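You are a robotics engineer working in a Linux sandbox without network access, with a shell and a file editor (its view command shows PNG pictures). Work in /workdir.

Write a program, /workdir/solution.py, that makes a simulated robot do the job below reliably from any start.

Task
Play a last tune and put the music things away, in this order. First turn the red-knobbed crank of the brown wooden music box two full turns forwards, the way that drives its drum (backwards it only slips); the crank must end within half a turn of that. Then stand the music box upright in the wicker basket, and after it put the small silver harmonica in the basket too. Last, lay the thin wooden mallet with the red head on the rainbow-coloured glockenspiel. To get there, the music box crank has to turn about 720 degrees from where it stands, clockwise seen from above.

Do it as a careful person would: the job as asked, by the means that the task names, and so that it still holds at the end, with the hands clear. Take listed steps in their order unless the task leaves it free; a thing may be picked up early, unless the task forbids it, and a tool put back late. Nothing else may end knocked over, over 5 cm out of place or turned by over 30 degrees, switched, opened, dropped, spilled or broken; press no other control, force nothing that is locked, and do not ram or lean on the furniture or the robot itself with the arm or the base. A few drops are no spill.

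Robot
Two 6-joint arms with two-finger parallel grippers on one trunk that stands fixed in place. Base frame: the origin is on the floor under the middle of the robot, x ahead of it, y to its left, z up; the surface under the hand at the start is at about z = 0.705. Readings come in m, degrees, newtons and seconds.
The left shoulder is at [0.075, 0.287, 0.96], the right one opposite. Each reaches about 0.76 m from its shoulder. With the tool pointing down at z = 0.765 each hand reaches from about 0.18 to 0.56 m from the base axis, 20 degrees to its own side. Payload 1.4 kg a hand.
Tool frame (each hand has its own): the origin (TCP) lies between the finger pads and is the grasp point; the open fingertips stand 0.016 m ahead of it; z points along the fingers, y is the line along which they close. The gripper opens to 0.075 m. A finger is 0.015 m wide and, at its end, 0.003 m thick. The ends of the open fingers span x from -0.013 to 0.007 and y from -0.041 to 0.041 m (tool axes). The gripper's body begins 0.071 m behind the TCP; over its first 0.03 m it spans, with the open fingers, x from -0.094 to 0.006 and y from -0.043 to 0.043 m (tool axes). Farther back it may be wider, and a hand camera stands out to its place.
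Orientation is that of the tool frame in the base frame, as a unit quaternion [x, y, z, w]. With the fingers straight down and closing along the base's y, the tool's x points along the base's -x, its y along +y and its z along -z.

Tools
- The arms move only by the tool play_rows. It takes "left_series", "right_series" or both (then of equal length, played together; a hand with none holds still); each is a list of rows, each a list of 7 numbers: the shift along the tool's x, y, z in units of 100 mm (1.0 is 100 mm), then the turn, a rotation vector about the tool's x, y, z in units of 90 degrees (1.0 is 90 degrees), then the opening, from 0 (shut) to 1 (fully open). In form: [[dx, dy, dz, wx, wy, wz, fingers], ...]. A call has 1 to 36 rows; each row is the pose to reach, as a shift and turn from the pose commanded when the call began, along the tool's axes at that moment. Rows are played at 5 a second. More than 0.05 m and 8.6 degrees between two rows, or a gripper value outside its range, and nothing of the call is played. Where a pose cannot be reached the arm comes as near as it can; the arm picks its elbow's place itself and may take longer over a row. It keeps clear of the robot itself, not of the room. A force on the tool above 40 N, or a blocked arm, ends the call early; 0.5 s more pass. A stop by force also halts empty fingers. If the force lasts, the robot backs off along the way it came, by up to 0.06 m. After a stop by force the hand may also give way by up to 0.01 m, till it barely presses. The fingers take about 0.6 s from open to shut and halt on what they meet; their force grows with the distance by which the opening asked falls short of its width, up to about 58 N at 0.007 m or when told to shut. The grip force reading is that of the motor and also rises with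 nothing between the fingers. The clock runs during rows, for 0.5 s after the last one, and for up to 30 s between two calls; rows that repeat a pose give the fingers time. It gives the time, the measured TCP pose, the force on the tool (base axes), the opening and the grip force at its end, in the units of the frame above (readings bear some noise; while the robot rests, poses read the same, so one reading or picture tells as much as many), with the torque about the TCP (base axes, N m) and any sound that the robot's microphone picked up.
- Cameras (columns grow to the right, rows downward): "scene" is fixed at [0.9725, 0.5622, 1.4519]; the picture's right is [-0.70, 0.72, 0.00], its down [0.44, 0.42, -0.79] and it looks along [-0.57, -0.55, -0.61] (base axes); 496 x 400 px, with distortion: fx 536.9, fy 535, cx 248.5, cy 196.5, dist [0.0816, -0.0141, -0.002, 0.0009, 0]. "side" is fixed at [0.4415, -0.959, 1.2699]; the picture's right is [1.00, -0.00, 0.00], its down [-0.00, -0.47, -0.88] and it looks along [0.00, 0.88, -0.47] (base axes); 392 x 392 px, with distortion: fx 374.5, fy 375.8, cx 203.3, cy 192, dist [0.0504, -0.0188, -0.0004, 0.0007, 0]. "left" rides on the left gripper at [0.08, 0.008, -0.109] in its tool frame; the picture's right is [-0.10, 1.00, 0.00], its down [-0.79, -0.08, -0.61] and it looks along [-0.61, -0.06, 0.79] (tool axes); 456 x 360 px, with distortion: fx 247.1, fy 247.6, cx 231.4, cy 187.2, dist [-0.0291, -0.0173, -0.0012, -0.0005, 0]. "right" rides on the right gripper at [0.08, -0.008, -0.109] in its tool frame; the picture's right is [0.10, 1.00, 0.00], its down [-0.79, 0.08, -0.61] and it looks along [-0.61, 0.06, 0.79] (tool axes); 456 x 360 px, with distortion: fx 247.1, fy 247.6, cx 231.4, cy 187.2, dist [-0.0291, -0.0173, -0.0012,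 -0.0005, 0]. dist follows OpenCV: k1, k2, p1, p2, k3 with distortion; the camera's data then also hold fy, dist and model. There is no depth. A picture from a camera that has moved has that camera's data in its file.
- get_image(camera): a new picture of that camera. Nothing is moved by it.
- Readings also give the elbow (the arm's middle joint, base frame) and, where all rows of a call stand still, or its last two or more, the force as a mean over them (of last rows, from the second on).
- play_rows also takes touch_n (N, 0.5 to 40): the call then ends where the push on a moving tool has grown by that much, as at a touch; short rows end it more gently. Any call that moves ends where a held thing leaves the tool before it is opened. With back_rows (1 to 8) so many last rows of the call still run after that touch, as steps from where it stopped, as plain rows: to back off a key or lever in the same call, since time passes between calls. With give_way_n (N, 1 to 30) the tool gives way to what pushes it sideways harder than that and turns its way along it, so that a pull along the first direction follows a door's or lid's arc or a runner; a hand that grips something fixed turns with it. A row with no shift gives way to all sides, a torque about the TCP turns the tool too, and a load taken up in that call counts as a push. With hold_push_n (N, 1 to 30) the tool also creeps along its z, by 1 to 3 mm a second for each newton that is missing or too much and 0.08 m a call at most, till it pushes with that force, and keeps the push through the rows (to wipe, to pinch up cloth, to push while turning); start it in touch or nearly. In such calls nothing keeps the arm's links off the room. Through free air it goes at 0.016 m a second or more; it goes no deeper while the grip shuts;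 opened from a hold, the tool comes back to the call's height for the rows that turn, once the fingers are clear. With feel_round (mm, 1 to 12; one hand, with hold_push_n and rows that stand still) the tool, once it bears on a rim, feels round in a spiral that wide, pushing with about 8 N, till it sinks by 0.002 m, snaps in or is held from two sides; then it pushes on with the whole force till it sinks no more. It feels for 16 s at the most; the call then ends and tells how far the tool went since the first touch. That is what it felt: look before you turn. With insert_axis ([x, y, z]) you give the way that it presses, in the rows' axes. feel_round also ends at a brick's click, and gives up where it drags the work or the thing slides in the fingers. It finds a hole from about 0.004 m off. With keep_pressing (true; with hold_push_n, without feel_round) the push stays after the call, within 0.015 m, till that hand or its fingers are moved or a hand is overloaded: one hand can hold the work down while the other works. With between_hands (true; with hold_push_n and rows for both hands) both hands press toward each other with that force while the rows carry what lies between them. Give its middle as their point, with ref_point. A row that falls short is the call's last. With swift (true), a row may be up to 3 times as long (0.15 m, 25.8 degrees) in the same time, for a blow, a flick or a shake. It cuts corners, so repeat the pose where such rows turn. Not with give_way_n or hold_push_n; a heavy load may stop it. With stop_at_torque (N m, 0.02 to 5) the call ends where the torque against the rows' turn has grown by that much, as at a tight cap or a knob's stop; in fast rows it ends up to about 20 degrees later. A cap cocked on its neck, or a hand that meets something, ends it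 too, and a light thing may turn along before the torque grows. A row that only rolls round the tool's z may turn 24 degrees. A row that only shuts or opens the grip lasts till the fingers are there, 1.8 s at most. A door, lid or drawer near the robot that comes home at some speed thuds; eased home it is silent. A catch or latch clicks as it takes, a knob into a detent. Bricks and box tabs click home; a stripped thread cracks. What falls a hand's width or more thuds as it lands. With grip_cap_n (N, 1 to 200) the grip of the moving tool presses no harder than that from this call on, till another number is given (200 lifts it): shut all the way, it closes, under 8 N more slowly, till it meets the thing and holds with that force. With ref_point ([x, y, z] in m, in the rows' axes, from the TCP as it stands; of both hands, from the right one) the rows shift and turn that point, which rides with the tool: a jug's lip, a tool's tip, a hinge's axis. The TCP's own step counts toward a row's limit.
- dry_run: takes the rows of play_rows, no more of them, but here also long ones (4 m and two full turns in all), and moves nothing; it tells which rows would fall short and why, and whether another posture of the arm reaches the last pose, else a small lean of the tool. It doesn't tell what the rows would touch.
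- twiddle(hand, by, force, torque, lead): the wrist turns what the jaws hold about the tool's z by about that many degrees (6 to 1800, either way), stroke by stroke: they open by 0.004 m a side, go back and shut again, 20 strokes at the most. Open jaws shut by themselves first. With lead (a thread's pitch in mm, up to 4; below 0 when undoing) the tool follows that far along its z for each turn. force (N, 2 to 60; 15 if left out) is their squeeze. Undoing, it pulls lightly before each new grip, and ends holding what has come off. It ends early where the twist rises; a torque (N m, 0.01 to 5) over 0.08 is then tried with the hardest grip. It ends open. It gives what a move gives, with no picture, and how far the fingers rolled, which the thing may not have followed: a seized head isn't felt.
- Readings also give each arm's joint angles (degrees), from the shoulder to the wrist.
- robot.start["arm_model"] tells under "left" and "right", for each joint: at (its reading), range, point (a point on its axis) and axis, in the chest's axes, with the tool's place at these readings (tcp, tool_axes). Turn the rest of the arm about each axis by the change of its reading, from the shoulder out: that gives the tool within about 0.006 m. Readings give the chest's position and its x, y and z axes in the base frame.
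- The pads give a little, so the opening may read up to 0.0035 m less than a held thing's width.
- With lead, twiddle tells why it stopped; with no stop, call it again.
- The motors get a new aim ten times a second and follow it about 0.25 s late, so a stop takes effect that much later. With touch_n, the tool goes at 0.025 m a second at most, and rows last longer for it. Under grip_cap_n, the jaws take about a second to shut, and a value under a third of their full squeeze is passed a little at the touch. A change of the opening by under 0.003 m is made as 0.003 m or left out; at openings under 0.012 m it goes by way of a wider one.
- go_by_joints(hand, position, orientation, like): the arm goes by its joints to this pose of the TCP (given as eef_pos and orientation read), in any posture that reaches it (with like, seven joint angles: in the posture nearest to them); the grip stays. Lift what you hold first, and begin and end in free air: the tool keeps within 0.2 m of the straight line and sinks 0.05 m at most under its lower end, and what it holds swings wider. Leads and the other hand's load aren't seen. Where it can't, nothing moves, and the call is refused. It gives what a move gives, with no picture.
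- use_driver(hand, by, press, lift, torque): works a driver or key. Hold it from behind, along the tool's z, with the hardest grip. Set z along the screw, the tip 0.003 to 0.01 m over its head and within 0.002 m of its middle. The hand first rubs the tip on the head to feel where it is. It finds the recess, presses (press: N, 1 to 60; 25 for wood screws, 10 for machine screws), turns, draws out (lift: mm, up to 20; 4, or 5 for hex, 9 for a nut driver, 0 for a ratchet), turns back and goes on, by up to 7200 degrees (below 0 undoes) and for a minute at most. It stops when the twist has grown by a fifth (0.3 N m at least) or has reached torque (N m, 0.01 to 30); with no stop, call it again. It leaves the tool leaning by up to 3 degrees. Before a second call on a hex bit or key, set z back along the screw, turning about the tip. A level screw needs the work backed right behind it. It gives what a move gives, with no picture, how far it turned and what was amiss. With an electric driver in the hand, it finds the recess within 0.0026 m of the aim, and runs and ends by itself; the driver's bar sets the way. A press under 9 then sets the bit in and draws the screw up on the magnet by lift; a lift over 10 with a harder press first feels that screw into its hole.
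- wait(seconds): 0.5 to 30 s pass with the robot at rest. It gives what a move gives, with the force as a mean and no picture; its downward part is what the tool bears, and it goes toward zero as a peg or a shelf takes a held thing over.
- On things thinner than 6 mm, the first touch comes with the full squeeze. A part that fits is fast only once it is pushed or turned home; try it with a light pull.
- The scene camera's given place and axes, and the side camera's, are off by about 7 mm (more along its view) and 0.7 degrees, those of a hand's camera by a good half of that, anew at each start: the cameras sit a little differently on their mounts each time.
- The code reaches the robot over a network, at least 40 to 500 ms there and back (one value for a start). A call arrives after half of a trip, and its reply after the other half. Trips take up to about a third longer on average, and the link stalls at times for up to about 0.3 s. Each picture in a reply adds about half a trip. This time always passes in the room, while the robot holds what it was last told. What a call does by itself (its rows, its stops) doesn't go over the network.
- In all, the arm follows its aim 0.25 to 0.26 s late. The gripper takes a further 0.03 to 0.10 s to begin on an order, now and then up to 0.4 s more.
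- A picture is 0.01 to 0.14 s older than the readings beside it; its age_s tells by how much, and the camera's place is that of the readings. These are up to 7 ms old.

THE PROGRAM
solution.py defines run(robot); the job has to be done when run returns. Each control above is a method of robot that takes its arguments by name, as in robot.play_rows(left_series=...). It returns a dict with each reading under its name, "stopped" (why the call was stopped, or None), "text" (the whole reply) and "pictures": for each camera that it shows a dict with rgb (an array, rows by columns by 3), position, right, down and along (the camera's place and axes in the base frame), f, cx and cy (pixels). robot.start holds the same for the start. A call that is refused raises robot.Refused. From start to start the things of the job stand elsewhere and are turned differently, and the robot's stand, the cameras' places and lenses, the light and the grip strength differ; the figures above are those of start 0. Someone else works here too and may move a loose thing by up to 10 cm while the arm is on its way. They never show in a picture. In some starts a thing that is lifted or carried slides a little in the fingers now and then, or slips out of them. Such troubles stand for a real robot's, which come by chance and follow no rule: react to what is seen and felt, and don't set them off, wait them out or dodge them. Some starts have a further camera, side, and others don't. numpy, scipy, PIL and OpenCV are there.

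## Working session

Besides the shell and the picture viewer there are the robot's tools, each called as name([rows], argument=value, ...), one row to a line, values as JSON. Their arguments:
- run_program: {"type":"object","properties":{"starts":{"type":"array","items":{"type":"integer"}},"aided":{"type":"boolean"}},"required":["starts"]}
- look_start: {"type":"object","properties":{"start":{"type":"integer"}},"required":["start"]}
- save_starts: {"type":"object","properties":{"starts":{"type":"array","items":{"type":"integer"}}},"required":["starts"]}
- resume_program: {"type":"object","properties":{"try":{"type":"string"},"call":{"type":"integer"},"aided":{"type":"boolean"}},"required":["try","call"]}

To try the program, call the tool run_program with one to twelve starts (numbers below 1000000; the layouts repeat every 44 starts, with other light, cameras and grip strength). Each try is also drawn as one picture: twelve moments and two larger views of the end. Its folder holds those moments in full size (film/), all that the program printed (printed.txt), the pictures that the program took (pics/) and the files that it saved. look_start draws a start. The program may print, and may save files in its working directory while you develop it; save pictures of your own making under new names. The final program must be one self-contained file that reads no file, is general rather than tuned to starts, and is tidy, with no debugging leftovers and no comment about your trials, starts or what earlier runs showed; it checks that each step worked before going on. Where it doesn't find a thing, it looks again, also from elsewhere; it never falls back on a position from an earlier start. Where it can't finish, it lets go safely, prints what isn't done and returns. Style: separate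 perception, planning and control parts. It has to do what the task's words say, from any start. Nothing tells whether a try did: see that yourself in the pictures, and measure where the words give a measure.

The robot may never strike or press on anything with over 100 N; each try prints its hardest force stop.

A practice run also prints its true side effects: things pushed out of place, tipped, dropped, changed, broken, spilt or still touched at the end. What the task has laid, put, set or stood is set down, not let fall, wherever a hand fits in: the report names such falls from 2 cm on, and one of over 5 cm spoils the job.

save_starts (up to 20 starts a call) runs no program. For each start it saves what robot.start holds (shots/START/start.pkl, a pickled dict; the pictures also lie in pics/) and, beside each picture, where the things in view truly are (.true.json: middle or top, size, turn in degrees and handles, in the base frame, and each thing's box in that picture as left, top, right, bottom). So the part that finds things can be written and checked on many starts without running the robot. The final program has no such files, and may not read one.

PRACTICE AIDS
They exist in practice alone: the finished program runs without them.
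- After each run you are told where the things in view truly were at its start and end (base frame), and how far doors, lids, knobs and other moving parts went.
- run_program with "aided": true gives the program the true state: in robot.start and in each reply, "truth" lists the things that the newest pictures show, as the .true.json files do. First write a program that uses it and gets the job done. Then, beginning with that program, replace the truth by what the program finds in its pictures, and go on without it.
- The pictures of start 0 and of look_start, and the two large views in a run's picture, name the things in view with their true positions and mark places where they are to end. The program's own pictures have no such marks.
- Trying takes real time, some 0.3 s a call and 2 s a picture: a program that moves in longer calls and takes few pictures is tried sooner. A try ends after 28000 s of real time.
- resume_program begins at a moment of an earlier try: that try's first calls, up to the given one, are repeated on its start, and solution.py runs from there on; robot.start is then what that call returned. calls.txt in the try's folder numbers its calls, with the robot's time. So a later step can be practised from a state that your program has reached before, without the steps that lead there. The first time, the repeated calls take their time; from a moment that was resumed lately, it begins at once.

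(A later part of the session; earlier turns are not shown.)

```bash
cd /workdir; cat dev/src/60_control.py dev/src/70_job.py
```

```text
# ======================================================================================
# Control
# ======================================================================================

class Setback(Exception):
    """A step did not go as planned; it may be tried anew."""


class Unfinished(Exception):
    """The job cannot be taken further."""


class Rig:
    """Moves the arms and takes pictures, and passes all that they tell on to the world.

    The soft joints trail their commands. So each command leads by as much as friction holds the joint
    back, and by as much as the joint gives under the music box (per metre of lever)."""
    FRICTION = np.radians([0.15, 0.7, 0.35, 0.2, 0.2, 0.22])
    GIVE = np.radians([0, 3.3, 3.3, 12, 13, 0])
    ROW_UNITS = np.repeat([10, 2 / np.pi], 3)
    MOST_ROWS = 36

    def __init__(self, robot, world):
        self.robot, self.world = robot, world
        self.aims = {side: self._as_read(side) for side in world.arms}
        self.leads = {side: np.zeros(6) for side in world.arms}
        self.openings = dict.fromkeys(world.arms, 1.0)

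    def _as_read(self, side, offset=0):
        return self.world.arms[side].pose(self.world.belief.joints[side] + offset)

    def _support(self, side, joints):
        """What the commands need on top for the joints to bear their load."""
        if self.world.held_by(side) != BOX:
            return np.zeros_like(joints)
        middle = carry(inverse(self.world.tool(side)) @ self.world.frame(BOX), [0.035 * Z])
        nudged = heights(self.world.arms[side].pose(joints[..., None, :] + 1e-4 * np.eye(7, 6, -1)), middle)[..., 0]
        return self.GIVE * (nudged[..., 1:] - nudged[..., :1]) / 1e-4

    def _play(self, side, tools, **options):
        """Command a row of tool frames. Returns whether all were within reach."""
        twists = to_twist(inverse(self.aims[side]) @ tools)
        rows = [[*(twist * self.ROW_UNITS).tolist(), self.openings[side]] for twist in twists]
        try:
            readings = self.robot.play_rows(**{f"{side}_series": rows}, **options)
        except self.robot.Refused as refusal:
            self.aims[side] = self._as_read(side)
            raise Setback(f"a move was refused: {refusal}") from None
        self.world.feel(readings)
        if readings["stopped"]:
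            self.aims[side], self.leads[side] = self._as_read(side), np.zeros(6)
            raise Setback(f"the {side} arm was {readings['stopped']}")
        reached = "out of reach" not in readings["text"] and apart(tools[-1], self._as_read(side))[0] < 0.06
        offset = self.leads[side] + self._support(side, self.world.belief.joints[side])
        self.aims[side] = tools[-1] if reached else self._as_read(side, offset)
        return reached

    def follow(self, side, path, stride=0.04, unload=False, extra=0):
        """Go through a row of true joint angles, in steps of about this length. When unloading, the weight of a
        held thing is by and by left to what it stands on."""
        arm, belief = self.world.arms[side], self.world.belief
        path = np.vstack([belief.joints[side], (path - belief.error(side)).clip(arm.low + DEG, arm.high - DEG)])
        path = resample(path, np.abs(np.diff(path, axis=0)).max(1) / 0.005)
        leads = [self.leads[side]]
        for step in np.diff(path, axis=0):
            leads.append(np.clip(leads[-1] + 3 * step, -self.FRICTION, self.FRICTION))
        self.leads[side] = leads[-1]
        progress = np.linspace(0, 1, len(path))[:, None]
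        commands = path + leads + (1 - unload * progress) * self._support(side, path) + progress * extra
        commands[0] = arm.solve(self.aims[side])
        distance, angle = apart(arm.pose(commands[:-1]), arm.pose(commands[1:]))
        commands = resample(commands, np.maximum(distance / stride, angle / min(8 * DEG, 5 * stride)))
        tools = arm.pose(np.vstack([commands[1:], commands[-1]]))
        for first in range(0, len(tools), self.MOST_ROWS):
            if not self._play(side, tools[first:first + self.MOST_ROWS]):
                if apart(arm.pose(path[-1]), self._as_read(side))[0] > 0.01:
                    raise Setback(f"the {side} arm fell short")
                break

    def settle(self, side, joints):
        """Take out what is left between the tool and the place that these joint angles give it."""
        extra = 0
        for _ in range(2):
            if apart(self.world.arms[side].pose(joints), self.world.tool(side))[0] > 0.003:
                self.follow(side, [joints], 0.01, extra=extra)
            extra = np.clip(joints - self.world.joints(side), -3 * DEG, 3 * DEG)

    def aim_fingers(self, side, width):
        """Have the fingers go to a width during the next move."""
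        self.openings[side] = min(width / FULL_OPENING, 1.0)

    def fingers(self, side, width, force=200):
        self.aim_fingers(side, width)
        self._play(side, np.array([self.aims[side]] * 3), grip_cap_n=force)
        return self.world.widths[side]

    def views(self, *cameras):
        return [self.world.develop(camera, self.robot.get_image(camera=camera)["pictures"][camera]) for camera in cameras]


def resample(path, lengths):
    """Points along a path, evenly spaced and at most 1 apart, given the length of each of its pieces."""
    marks = np.r_[0, np.cumsum(lengths + 1e-9)]
    places = np.linspace(0, marks[-1], int(marks[-1]) + 2)
    return np.stack([np.interp(places, marks, column) for column in path.T], 1)
class Job:
    """Does the steps in their order, looks whether each has worked, and tries again where it has not."""
    WINDING = -720 * DEG
    SLOW, LADEN = 0.01, 0.025

    def __init__(self, robot):
        self.world = World(robot.start)
        self.rig = Rig(robot, self.world)
        self.reach = {side: Reach(self.world, side) for side in self.world.arms}
        self.mover, self.winder = Mover(self.world, self.reach), Winder(self.reach)
        self.fixed = [camera for camera in self.world.cameras if camera not in self.reach]
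        self.first_views = [self.world.develop(*item) for item in robot.start["pictures"].items()]
        self.out, self.side = set(self.reach), "right"
        self.carried, self.crank_goal = None, None
        self.basket_offset, self.basket_moves = np.zeros(3), 0

    def steps(self):
        return [("turning the crank twice", self.wind, 18),
                ("standing the music box in the basket", lambda: self.put(BOX), 12),
                ("putting the harmonica in the basket", lambda: self.put(HARMONICA), 12),
                ("sliding the basket back to its place", self.return_basket, 5),
                ("laying the mallet on the glockenspiel", lambda: self.put(MALLET), 12)]

    def do(self):
        steps = self.steps()
        try:
            for name in (BASKET, GLOCKENSPIEL, BOX, HARMONICA, MALLET):
                self.world.locate(name, self.first_views)
            while steps:
                self.persist(*steps[0][1:])
                steps.pop(0)
        except Unfinished as reason:
            print(f"Not done: {', '.join(words for words, _, _ in steps)} ({reason}).")
        try:
            self.persist(self.withdraw, 5)
        except Unfinished as reason:
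            print(f"Not done: taking the hands away ({reason}).")

    def persist(self, step, tries):
        """Repeat a step until it reports that its aim is met."""
        trouble = "it did not work out"
        for _ in range(tries):
            try:
                self.recover()
                if step():
                    return
            except Setback as setback:
                trouble = str(setback)
                print(f"Trying again: {trouble}.")
        raise Unfinished(trouble)

    # Looking

    def look_round(self, *needed):
        """Bring all things up to date. Those that are needed are sought with the hands' cameras if they don't show."""
        views = self.rig.views(*self.fixed, *sorted(self.out))
        missing = [name for name in SHAPES if not self.world.locate(name, views) and name in needed]
        for name in missing:
            self.seek(name)
        return views

    def seek(self, name):
        places = [self.world.frame(name)[:3, 3]] if name in self.world.belief.anchors else []
        places += [vector(x, y, TABLE) for y in (0.35, 0.05, -0.05, -0.35) for x in (0.33, 0.6)]
        for place in places:
            views = self.look_at("left" if place[1] > 0 else "right", place, 0.35)
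            if self.world.locate(name, views + self.rig.views(*self.fixed), lost=True):
                return
        raise Unfinished(f"the {name} was not found")

    def look_at(self, side, place, distance):
        self.travel(side, self.reach[side].vantage(place, distance), Body.empty(FULL_OPENING))
        return self.rig.views(side)

    def confirm(self, name, views, leeway, must_show=False):
        """Refine a thing's frame, and make sure that it is still about where it was."""
        before = self.world.frame(name)
        seen = self.world.locate(name, views)
        if not seen and not any(view.camera in self.fixed for view in views):
            seen = self.world.locate(name, views + self.rig.views(*self.fixed))
        distance, angle = apart(before, self.world.frame(name))
        if distance > leeway or angle > 8 * leeway:
            raise Setback(f"the {name} is not where it was")
        if must_show and not seen:
            self.seek(name)
            raise Setback(f"the {name} did not show")

    def read_crank(self, views, middle):
        for _ in range(2):
            if self.world.read_crank(views, middle):
                return
            views = self.look_at(self.side, self.world.frame(BOX)[:3, 3], 0.3) + self.rig.views(*self.fixed)
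            if not self.world.locate(BOX, views, lost=True):
                self.seek(BOX)
        raise Setback("the knob did not show")

    # Moving

    def body(self, side):
        name = self.world.held_by(side)
        if name:
            return Body.holding(name, inverse(self.world.tool(side)) @ self.world.frame(name), self.world.widths[side] + LET_GO)
        return Body.empty(self.rig.openings[side] * FULL_OPENING)

    def rise(self, side):
        body, tool = self.body(side), self.world.tool(side)
        if body.lowest(tool) < CRUISE - 0.02:
            path = self.reach[side].column(tool, body, np.linspace(0, 1, 9)[1:])[0]
            self.rig.follow(side, self.world.arms[side].solve(path), 0.02)

    def park(self, side):
        self.rise(side)
        self.rig.aim_fingers(side, FULL_OPENING)
        self.rig.follow(side, self.reach[side].transit(self.reach[side].parked(), self.body(side)))
        self.out.discard(side)

    def travel(self, side, joints, body):
        """Bring one hand to a posture at cruising height, with the other one out of its way."""
        for other in self.out - {side}:
            self.park(other)
        self.out.add(side)
        self.side = side
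        self.rise(side)
        self.rig.follow(side, self.reach[side].transit(joints, body), 0.04 if body.load is None else self.LADEN)

    def descend(self, side, tool, body, height, stride, unload=False):
        """Move over a tool frame, then straight down to this height above it."""
        reach = self.reach[side]
        now = self.world.tool(side)[2, 3] - reach.stance(tool, body.feet)[0][2, 3]
        path = reach.along(shift(np.outer(np.linspace(max(now, height), height, 9), Z)) @ tool, body)
        self.rig.follow(side, path, stride, unload)

    def check_hold(self, side):
        name = self.world.held_by(side)
        if name and self.world.widths[side] < 0.6 * self.carried.grip.width - 0.002:
            self.world.leave(name, dropped=True)
            raise Setback(f"the {name} left the fingers")

    def recover(self):
        """Get back to where any step can begin: the hands high, and holding only what they are known to hold."""
        for side in sorted(self.out):
            self.check_hold(side)
            if not self.world.held_by(side) and self.rig.openings[side] == 0:
                self.rig.fingers(side, self.world.widths[side] + LET_GO)
            self.rise(side)

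    def withdraw(self):
        for side in self.reach:
            if self.world.held_by(side):
                self.set_aside(self.world.held_by(side))
        for side in sorted(self.out):
            self.park(side)
        return True

    # Taking and setting down

    def close_in(self, name, way):
        """Bring the open fingers around a thing, checking by eye at each stage."""
        side, body = way.side, Body.empty(way.grip.opening)
        self.rig.aim_fingers(side, way.grip.opening)
        self.travel(side, self.reach[side].above(self.world.frame(name) @ way.approach, body), body)
        self.confirm(name, self.rig.views(side), 0.025, must_show=True)
        for height, stride in ((0.035, 0.02), (0, self.SLOW)):
            self.descend(side, self.world.frame(name) @ way.approach, body, height, stride)
            self.confirm(name, self.rig.views(side), 0.012)
        self.rig.settle(side, self.reach[side].along(self.world.frame(name) @ way.approach, body))

    def pick(self, name, way):
        self.close_in(name, way)
        width = self.rig.fingers(way.side, 0)
        if not way.grip.width - 0.0065 < width < way.grip.width + 0.005:
            self.rig.fingers(way.side, way.grip.opening)
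            raise Setback(f"the fingers did not shut on the {name} as they should")
        self.world.take(name, way.side, way.grip.frame)
        self.carried = way
        self.rise(way.side)
        self.check_hold(way.side)
        self.world.locate(name, self.rig.views(way.side))

    def grip_as_seen(self, name):
        frame = inverse(self.world.frame(name)) @ self.world.tool(self.carried.side)
        return Grip(frame, self.carried.grip.width, self.carried.grip.opening)

    def carry_over(self, name, goal):
        side = self.carried.side
        body = self.body(side)
        self.travel(side, self.reach[side].above(goal @ self.grip_as_seen(name).frame, body), body)
        self.check_hold(side)

    def set_down(self, name, goal, host=None):
        """Lower a held thing until it stands, and let go. A goal on a host follows the host."""
        side = self.carried.side
        on_host = inverse(self.world.frame(host)) @ goal if host else None
        for height, stride in ((0.03, 0.015), (-0.005, 0.006)):
            goal = self.world.frame(host) @ on_host if host else goal
            self.descend(side, goal @ self.grip_as_seen(name).frame, self.body(side), height, stride, height < 0)
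            self.check_hold(side)
            if host and height > 0:
                self.confirm(host, self.rig.views(side, *self.fixed), 0.02)
        self.rig.fingers(side, self.world.widths[side] + LET_GO)
        self.world.leave(name)
        self.rise(side)

    def set_aside(self, name, spot=None):
        """Stand a held thing on the table: at the given spot while that is free, else at the easiest one."""
        side = self.carried.side
        if spot is not None:
            self.carry_over(name, spot)
        self.look_round()
        things = {**self.world.resting(), name: self.world.frame(name)}
        spots = np.vstack([self.mover.spots(name, things)] + ([] if spot is None else [spot[None]]))
        costs = self.mover.place_costs(name, side, self.grip_as_seen(name), spots, things)
        if not np.isfinite(costs).any():
            raise Unfinished(f"there is no room to set the {name} down")
        if spot is None or not np.isfinite(costs[-1]):
            spot = spots[costs.argmin()]
            self.carry_over(name, spot)
        self.set_down(name, spot)

    def deliver(self, name):
        """Take a held thing to its host and set it down there, or aside if the host has no place within reach."""
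        side, host = self.carried.side, HOSTS[name]
        goal = self.carried.goal
        for _ in range(3):
            self.carry_over(name, goal)
            before = self.world.frame(host)
            self.look_round()
            way = self.mover.finisher(name, self.world.resting())(side, self.grip_as_seen(name), near=True)
            if not way:
                break
            goal = self.carried.goal = way.goal
            if apart(before, self.world.frame(host))[0] < 0.02:
                self.carry_over(name, goal)
                return self.set_down(name, goal, host)
        return self.set_aside(name)

    def slide_basket(self, way):
        """Draw the basket along by its rim, and keep count of how far that has taken it from its place."""
        offset, side = (way.goal - self.world.frame(BASKET))[:3, 3], way.side
        self.close_in(BASKET, way)
        if self.rig.fingers(side, 0, force=12) < 0.004:
            raise Setback("the fingers missed the basket's rim")
        self.basket_moves += 1
        before, start = self.world.frame(BASKET), self.world.tool(side)
        tools = shift(np.outer(np.linspace(0, 1, 9)[1:], offset)) @ before @ way.approach
        path = self.reach[side].along(tools, Body.empty(way.grip.width))
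        try:
            self.rig.follow(side, path, 0.006)
            self.rig.settle(side, path[-1])
        finally:
            slid = (self.world.tool(side) - start)[:3, 3] * [1, 1, 0]
            self.world.slide(with_basket_moved(self.world.resting(), slid))
            self.basket_offset += slid
        self.rig.fingers(side, way.grip.opening)
        self.rise(side)
        self.look_round(BASKET)
        slipped = (self.world.frame(BASKET) - before)[:3, 3] * [1, 1, 0] - slid
        if np.linalg.norm(slipped) < np.linalg.norm(slid) + 0.01:
            self.basket_offset += slipped

    # The steps. Each does one piece of work and returns whether its aim is met.

    def wind(self):
        if self.world.held_by(self.side):
            return self.set_aside(BOX, self.carried.goal)
        if self.crank_goal is None:
            self.read_crank(self.look_round(BOX, BASKET), 0.0)
            self.crank_goal = self.world.crank + self.WINDING
        if abs(self.world.crank - self.crank_goal) < 14 * DEG:
            return True
        things = self.world.resting()
        stroke = self.winder.stroke(things, self.world.crank, self.crank_goal, self.side)
        if stroke and np.isfinite(self.winder.turn_costs(things[BOX][None], things)[0]):
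            return self.turn_crank(stroke)
        way = self.mover.staging(BOX, things, self.mover.picks(BOX, things), self.mover.finishes(BOX, self.mover.finisher(BOX, things)),
                                 lambda spots: self.winder.turn_costs(spots, things))
        if not way:
            raise Setback("the crank is out of reach")
        return self.pick(BOX, way)

    def turn_crank(self, stroke):
        side, body, reach = stroke.side, self.winder.body, self.reach[stroke.side]

        def tools(cranks):
            return self.winder.tools(self.world.frame(BOX), cranks, stroke.flip)

        self.rig.aim_fingers(side, self.winder.OPENING)
        self.travel(side, reach.above(tools(self.world.crank), body), body)
        views = self.rig.views(side)
        self.confirm(BOX, views, 0.025, must_show=True)
        if not self.world.read_crank(views, self.world.crank) or abs(self.world.crank - stroke.cranks[0]) > 12 * DEG:
            self.read_crank(views, self.world.crank)
            raise Setback("the knob is not where it was")
        self.descend(side, tools(self.world.crank), body, 0, self.SLOW)
        self.confirm(BOX, self.rig.views(side), 0.012)
        first, last = self.world.crank, stroke.cranks[-1]
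        cranks = np.r_[np.linspace(first, last, len(stroke.cranks)), last + np.sign(first - last) * 8 * DEG]
        try:
            self.rig.follow(side, reach.along(tools(cranks), body), 0.024)
        finally:
            self.world.crank = (first + last) / 2
            self.world.belief.loosen(BOX, lying(0.003, 3))
        self.rise(side)
        views = self.rig.views(side)
        self.confirm(BOX, views, np.inf)
        self.read_crank(views, self.world.crank)

    def put(self, name):
        host = HOSTS[name]
        if self.world.held_by(self.side):
            if self.carried.goal[2, 3] > TABLE + BASKET_FLOOR / 2:
                return self.deliver(name)
            return self.set_aside(name, self.carried.goal)
        views = self.look_round(name, host)
        if self.world.support(name, self.world.frame(name)[:3, 3])[0] == host:
            return True
        if name == BOX:
            self.read_crank(views, self.world.crank)
        things = self.world.resting()
        if host == BASKET and self.basket_moves < 3:
            names = [thing for thing in (BOX, HARMONICA)[name != BOX:] if thing in things]
            way = self.mover.basket_aid(names, things, self.basket_offset)
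            if way:
                return self.slide_basket(way)
        way = self.mover.transfer(name, things)
        if not way:
            raise Setback(f"no hand can take the {name} to the {host}")
        return self.pick(name, way)

    def return_basket(self):
        if np.linalg.norm(self.basket_offset) <= BASKET_LEEWAY:
            return True
        self.look_round(BASKET)
        for share in (1.0, 0.75):
            way = self.mover.drag(self.world.resting(), -share * self.basket_offset, known_free=True)
            if way:
                return self.slide_basket(way)
        raise Setback("no hand can slide the basket")


def run(robot):
    Job(robot).do()
```

```bash
cd /workdir; cat dev/src/45_belief.py dev/src/47_world.py
```

```text
class Belief:
    """A Kalman filter over the errors of the arms' readings, of the cameras' places, and the things' frames.

    Each arm has a lasting bias in its joints and a slack that changes as it moves. A thing's frame is a
    twist away from its anchor, which is fixed in the room or in the hand that holds it."""
    BIAS, SLACK = np.radians([1.0, 1.0, 1.5, 2.5, 2.5, 2.5]), np.full(6, 0.4 * DEG)
    HAND_CAMERA = np.array([0.004, 0.004, 0.006, 0.5 * DEG, 0.5 * DEG, 0.5 * DEG])
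    FIXED_CAMERA = np.array([0.008, 0.008, 0.015, 0.8 * DEG, 0.8 * DEG, 0.8 * DEG])
    FIT_NOISE = np.diag([0.0007, 0.0007, 0.0007, 0.25 * DEG, 0.25 * DEG, 0.25 * DEG]) ** 2
    FIT_WEIGHT = 0.25

    def __init__(self, arms, cameras):
        self.arms = arms
        spreads = {camera: self.HAND_CAMERA if camera in arms else self.FIXED_CAMERA for camera in cameras}
        spreads.update({(side, "bias"): self.BIAS for side in arms})
        spreads.update({(side, "slack"): self.SLACK for side in arms})
        spreads.update({name: np.zeros(6) for name in SHAPES})
        self.rows = {key: row for row, key in enumerate(spreads)}
        self.state = np.zeros((len(spreads), 6))
        self.doubt = np.diag(np.concatenate(list(spreads.values())) ** 2)
        self.joints, self.anchors, self.holders = {}, {}, {}

    def fork(self):
        other = copy.copy(self)
        other.__dict__.update({key: value.copy() for key, value in vars(self).items()})
        return other

    def _part(self, key, state=None):
        return (self.state if state is None else state)[..., self.rows[key], :]

    def _fade(self, key, kept, spread):
        """Keep a share of what is known about one part, and add the given uncertainty."""
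        span = slice(6 * self.rows[key], 6 * self.rows[key] + 6)
        self.state[self.rows[key]] *= kept
        self.doubt[span] *= kept
        self.doubt[:, span] *= kept
        self.doubt[span, span] += np.diag(spread) ** 2

    def move(self, side, joints):
        kept = np.exp(-np.linalg.norm(joints - self.joints.get(side, joints)) / (90 * DEG))
        self._fade((side, "slack"), kept, self.SLACK * np.sqrt(1 - kept ** 2))
        self.joints[side] = joints

    def anchor(self, name, frame, spread, holder=None):
        self._fade(name, 0, spread)
        self.anchors[name], self.holders[name] = frame, holder

    def loosen(self, name, spread):
        self._fade(name, 1, spread)

    def error(self, side, state=None):
        return self._part((side, "bias"), state) + self._part((side, "slack"), state)

    def tool(self, side, state=None):
        return self.arms[side].pose(self.joints[side] + self.error(side, state))

    def thing(self, name, state=None):
        frame = self.anchors[name] @ from_twist(self._part(name, state))
        return self.tool(self.holders[name], state) @ frame if self.holders[name] else frame

    def camera(self, view, state=None):
        frame = view.given @ from_twist(self._part(view.camera, state))
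        if view.camera in self.arms:
            read = self.arms[view.camera].pose(self.joints[view.camera])
            return self.tool(view.camera, state) @ inverse(read) @ frame
        return frame

    def _linearise(self, view, target):
        """The frame of a thing or a hand in a camera's axes, and how it changes with the state."""
        step, size = 1e-5, self.state.size
        states = self.state + step * np.eye(size + 1, size, -1).reshape(size + 1, -1, 6)
        frames = inverse(self.camera(view, states)) @ (self.tool if target in self.arms else self.thing)(target, states)
        return frames[0], to_twist(inverse(frames[0]) @ frames[1:]).T / step

    def expect(self, view, target):
        frame, slope = self._linearise(view, target)
        return frame, slope @ self.doubt @ slope.T + self.FIT_NOISE

    def absorb(self, view, target, fit):
        soften = np.linalg.inv(np.eye(6) / self.FIT_WEIGHT + fit.information @ self.FIT_NOISE)
        information, pull, before = soften @ fit.information, soften @ fit.pull, self.state
        for _ in range(2):
            frame, slope = self._linearise(view, target)
            miss = to_twist(inverse(frame) @ fit.frame) + slope @ (self.state - before).ravel()
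            gain = self.doubt @ slope.T @ np.linalg.inv(np.eye(6) + information @ slope @ self.doubt @ slope.T)
            self.state = before + (gain @ (information @ miss + pull)).reshape(-1, 6)
        doubt = self.doubt - gain @ information @ slope @ self.doubt
        self.doubt = (doubt + doubt.T) / 2
def lying(place, yaw):
    """The uncertainty of a thing that lies level."""
    return np.array([place, place, 0.0007, 0.3 * DEG, 0.3 * DEG, yaw * DEG])


def within(frame, half, points):
    """Whether points lie over a rectangle about a frame's origin."""
    return (np.abs(carry(inverse(frame), points)[..., :2]) < half).all(-1)


class World:
    """What the pictures and readings tell about the arms and the things."""
    HELD = np.array([0.003, 0.003, 0.003, 3 * DEG, 3 * DEG, 3 * DEG])
    NEUTRAL, ENOUGH, SURE = 0.4, 0.12, 0.68
    CELL = 0.01
    CELLS = vector(np.arange(0.1, 1.1, CELL)[:, None], np.arange(-0.7, 0.8, CELL), TABLE)

    def __init__(self, start):
        self.arms = {side: Arm(model, start["chest position"]) for side, model in start["arm_model"].items()}
        self.cameras = list(start["pictures"])
        self.belief = Belief(self.arms, self.cameras)
        self.patterns = {name: Pattern(shape) for name, shape in SHAPES.items()}
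        self.table_colours = {camera: [] for camera in self.cameras}
        self.widths, self.crank, self.footprints = {}, None, []
        self.seen_bare = np.zeros(self.CELLS.shape[:2])
        self.random = np.random.default_rng(0)
        self.feel(start)

    def feel(self, readings):
        for side, arm in self.arms.items():
            axes = Rotation.from_quat(readings[f"{side}_orientation"]).as_matrix().T
            self.belief.move(side, arm.solve(from_axes(axes, readings[f"{side}_eef_pos"])))
            self.widths[side] = readings[f"{side}_gripper_width"]

    def joints(self, side):
        return self.belief.joints[side] + self.belief.error(side)

    def tool(self, side):
        return self.belief.tool(side)

    def frame(self, name):
        return self.belief.thing(name)

    def held_by(self, side):
        return next((name for name, holder in self.belief.holders.items() if holder == side), None)

    def resting(self):
        """The frames of all known things that no hand holds."""
        return {name: self.frame(name) for name, holder in self.belief.holders.items() if holder is None}

    def support(self, name, place):
        """What a thing at this place lies on: its name (None for the table) and its height."""
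        things = self.resting()
        if name != BASKET and BASKET in things and within(things[BASKET], BASKET_INSIDE, [place])[0]:
            return BASKET, TABLE + BASKET_FLOOR
        if name == MALLET and GLOCKENSPIEL in things and within(things[GLOCKENSPIEL], (0.1, 0.055), [place])[0]:
            return GLOCKENSPIEL, TABLE + BAR_TOP
        return None, TABLE

    def on_table(self, points):
        """Whether points lie over the part of the table that things have been seen to rest on and between."""
        hull = cv2.convexHull(np.vstack(self.footprints).astype(np.float32))[:, 0]
        outward = unit((np.roll(hull, -1, 0) - hull)[:, ::-1] * [1, -1])
        return (points[..., :2] @ outward.T < (hull * outward).sum(1) + 0.01).all(-1)

    def bare(self, points):
        """Whether some picture has shown nothing but table top under these points."""
        cells = np.round((points[..., :2] - self.CELLS[0, 0, :2]) / self.CELL).astype(int).clip(0, np.array(self.seen_bare.shape) - 1)
        return self.seen_bare[cells[..., 0], cells[..., 1]] > 0.5

    def _laid(self, name, frame):
        return level(*frame[:2, 3], self.support(name, frame[:3, 3])[1], yaw_of(frame))

    def take(self, name, side, grip):
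        """Attach a thing to a hand. The jaws centre it and line it up, but leave it where it is along their faces."""
        off = to_twist(inverse(self.tool(side)) @ self.frame(name) @ grip) * [1, 0, 1, 0, 1, 0]
        self.belief.anchor(name, from_twist(off) @ inverse(grip), self.HELD, side)

    def leave(self, name, dropped=False):
        self.belief.anchor(name, self._laid(name, self.frame(name)), lying(0.03, 20) if dropped else lying(0.006, 6))

    def slide(self, frames):
        for name, frame in frames.items():
            if not np.allclose(frame, self.frame(name)):
                self.belief.anchor(name, frame, lying(0.008, 4))

    def develop(self, camera, picture):
        """A view of a picture in which the robot's own parts are left out."""
        view = View(camera, picture)
        colours = self.table_colours[camera]
        if view.table is not None:
            colours.append(view.table)
        view.table = np.median(colours, 0) if colours else typical("table")
        if camera in self.arms and self.widths[camera] > 0.95 * FULL_OPENING:
            self._fit_fingers(view)
        eye = inverse(self.belief.camera(view))
        for side in self.arms:
            view = view.without(eye, self._arm_solids(side, side == camera), 3)
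        bare = sample(view.likeness("table") * view.free, view.project(eye, self.CELLS), cv2.BORDER_CONSTANT)
        self.seen_bare = np.maximum(self.seen_bare, ndimage.uniform_filter(bare, 3))
        return view

    def _fit_fingers(self, view):
        tips = copy.copy(view)
        tips.free = view.free * (np.arange(len(view.free)) < 0.755 * len(view.free))[:, None]
        frame, doubt = self.belief.expect(view, view.camera)
        fit = fit_outline(tips, finger_shape(self.widths[view.camera]), frame, frame, doubt, (16, 11, 7, 5, 3, 3, 3))
        if fit and fit.quality > 0.7:
            self.belief.absorb(view, view.camera, fit)

    def _arm_solids(self, side, hand_only):
        solids = [corners for _, corners in finger_shape(self.widths[side]).parts]
        solids.append(block((-0.094, 0.006), 0.05 * BOTH, (-0.058, -0.101)))
        if hand_only:
            return [carry(self.tool(side), corners) for corners in solids]
        solids.append(block((-0.09, 0.1), 0.025 * BOTH, (-0.09, -0.135)))
        ball = 0.045 * lathe([(-0.9, 0.5), (0, 1), (0.9, 0.5)], 8)
        bones = np.vstack([self.arms[side].skeleton(self.joints(side)), carry(self.tool(side), [[-0.044, 0, -0.1]])])
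        return ([carry(self.tool(side), corners) for corners in solids]
                + [np.vstack([ball + first, ball + second]) for first, second in zip(bones, bones[1:])])

    def _unobstructed(self, view, name):
        """The view without those parts of other things that could stand in front of this one."""
        base = self.frame(name)[2, 3] if name in self.belief.anchors else TABLE
        height = base + 0.6 * SHAPES[name].corners[:, 2].max()
        solids = [carry(self.frame(other), slab_points([piece])) for other in self.belief.anchors if other != name
                  for piece in SLABS[other]]
        solids = [np.maximum(corners, [-np.inf, -np.inf, height]) for corners in solids if corners[:, 2].max() > height + 0.01]
        return view.without(inverse(self.belief.camera(view)), solids, 1)

    def _match(self, belief, view, name, rough):
        """Lay a thing over a view near where a belief expects it, and correct the belief by that.
        Returns how well it matches, from 0 to 1, and how much this view counts."""
        shape, pattern = SHAPES[name], self.patterns[name]
        expected, doubt = belief.expect(view, name)
        frame = expected
        if pattern.shown(view, frame) < 0.2:
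            return 0.0, 0.0
        for scale in (1.3, 0.4) if rough else ():
            draws = self.random.normal(size=(250, 6)) * np.linspace(0, scale, 250)[:, None] ** 0.5
            frames = frame @ from_twist(draws @ np.linalg.cholesky(doubt).T)
            offsets = to_twist(inverse(expected) @ frames)
            frame = frames[np.argmax(pattern.score(view, frames) - 0.006 * (offsets @ np.linalg.inv(doubt) * offsets).sum(1))]
        inside = belief.holders[name] is None and self.support(name, belief.thing(name)[:3, 3])[0] == BASKET
        fit = fit_outline(view, shape, frame, expected, doubt, (11, 7, 5, 3, 3), "wicker" if inside else "table")
        shown = pattern.shown(view, fit.frame) if fit else 0
        if shown < 0.2:
            return 0.0, 0.0
        offset = to_twist(inverse(expected) @ fit.frame)
        surprise = max(offset @ np.linalg.solve(doubt, offset) - 16, 0)
        match = np.sqrt(max(pattern.score(view, fit.frame) / shown, 0) * fit.quality) * np.exp(-surprise / 40)
        if match > self.NEUTRAL + 0.05 and fit.quality > 0.45:
            belief.absorb(view, name, fit)
        return match, min(shown, fit.share) * min(1, fit.count / 80) ** 0.5

    def _weigh(self, belief, views, name, found=None):
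        """The evidence of all views for a belief about a thing, and how much they count in all."""
        matches, weights = np.transpose([self._match(belief, view, name, view is not found)
                                         for view in sorted(views, key=lambda view: view is not found)])
        return weights @ (matches - self.NEUTRAL), weights.sum()

    def locate(self, name, views, lost=False):
        """Bring a thing's frame up to date, searching the views if it seems to be elsewhere. Returns whether it was seen."""
        views = [self._unobstructed(view, name) for view in views]
        best, evidence, weight = self.belief.fork(), 0.0, 0.0
        known, held = name in best.anchors, best.holders.get(name)
        if known:
            best.loosen(name, self.HELD if held else lying(0.001, 0.6))
            evidence, weight = self._weigh(best, views, name)
        doubtful = evidence < (self.SURE - self.NEUTRAL) * weight if weight > 0.25 else lost or not known
        if doubtful and not held:
            bar = max(evidence + 0.1, 1.5 * self.ENOUGH) if known else self.ENOUGH
            for view in views:
                for frame in self.patterns[name].search(view, self.belief.camera(view), TABLE, 2):
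                    if self._possible(name, frame):
                        trial = self.belief.fork()
                        trial.anchor(name, self._laid(name, frame), lying(0.04, 8))
                        support, _ = self._weigh(trial, views, name, view)
                        if support > bar:
                            best, evidence, bar = trial, support, support
        if evidence > 0:
            self._adopt(best, name)
        if evidence > 3 * self.ENOUGH and not held:
            self.footprints.append(carry(self.frame(name), slab_points(SLABS[name]))[:, :2])
        return evidence > self.ENOUGH

    def _adopt(self, belief, name):
        """Take over a belief. A thing that looks the same both ways round keeps the way it had."""
        if name in (BASKET, HARMONICA) and name in self.belief.anchors and apart(self.frame(name), belief.thing(name))[1] > np.pi / 2:
            belief.anchor(name, belief.thing(name) @ turn(Z, np.pi), lying(0.004, 2))
        self.belief = belief

    def _possible(self, name, frame):
        """A thing cannot lie in the middle of another one, unless that is meant to take it."""
        hosts = {BASKET} if name in (BOX, HARMONICA) else {GLOCKENSPIEL} if name == MALLET else set()
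        return not any(within(place, 0.7 * np.abs(SHAPES[other].corners).max(0)[:2], [frame[:3, 3]])[0]
                       for other, place in self.resting().items() if other != name and other not in hosts and name != BASKET)

    def read_crank(self, views, middle):
        """Find the crank's angle, within half a turn of the given one, as that at which its knob looks red."""
        cranks = middle + np.arange(-180, 180, 2) * DEG
        knobs = shift(knob_place(cranks))
        core = lathe([(-0.008, 0.004), (0, 0.005), (0.007, 0.004)], 6)
        scores, weights = np.zeros((2, len(cranks)))
        for view in views:
            eye = inverse(self.belief.camera(view))
            others = [carry(frame, corners) for name, frame in self.resting().items()
                      for colour, corners in SHAPES[name].parts if colour == "red"]
            frame = eye @ self.frame(BOX)
            aside = unit(np.cross(inverse(frame)[:3, 3] - CRANK_AXLE, Z))
            flanks = BOTH[:, None, None] * 1.9 * KNOB_RADIUS * aside + vector(0, 0, [-0.006, 0, 0.006])
            redness = view.likeness("red") * view.free
            dimmed = redness * (0.6 + 0.4 * view.without(eye, others, 2).free)
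            inner, outer = (view.project(frame @ knobs, points) for points in (core, flanks.reshape(-1, 3)))
            weight = np.mean(view.focus) / np.linalg.norm(frame[:3, 3])
            scores += weight * (sample(dimmed, inner, cv2.BORDER_CONSTANT).mean(1) - 0.7 * sample(redness, outer).mean(1))
            weights += weight * (0.3 + 0.7 * sample(view.free, inner, cv2.BORDER_CONSTANT).mean(1))
        scores = ndimage.gaussian_filter1d(scores / weights, 2, mode="wrap")
        if scores.max() < 0.3:
            return False
        offsets = wrap(cranks - cranks[scores.argmax()])
        peak = np.clip(scores - 0.6 * scores.max(), 0, None) * (np.abs(offsets) < 25 * DEG)
        self.crank = cranks[scores.argmax()] + np.average(offsets, weights=peak)
        return True
```

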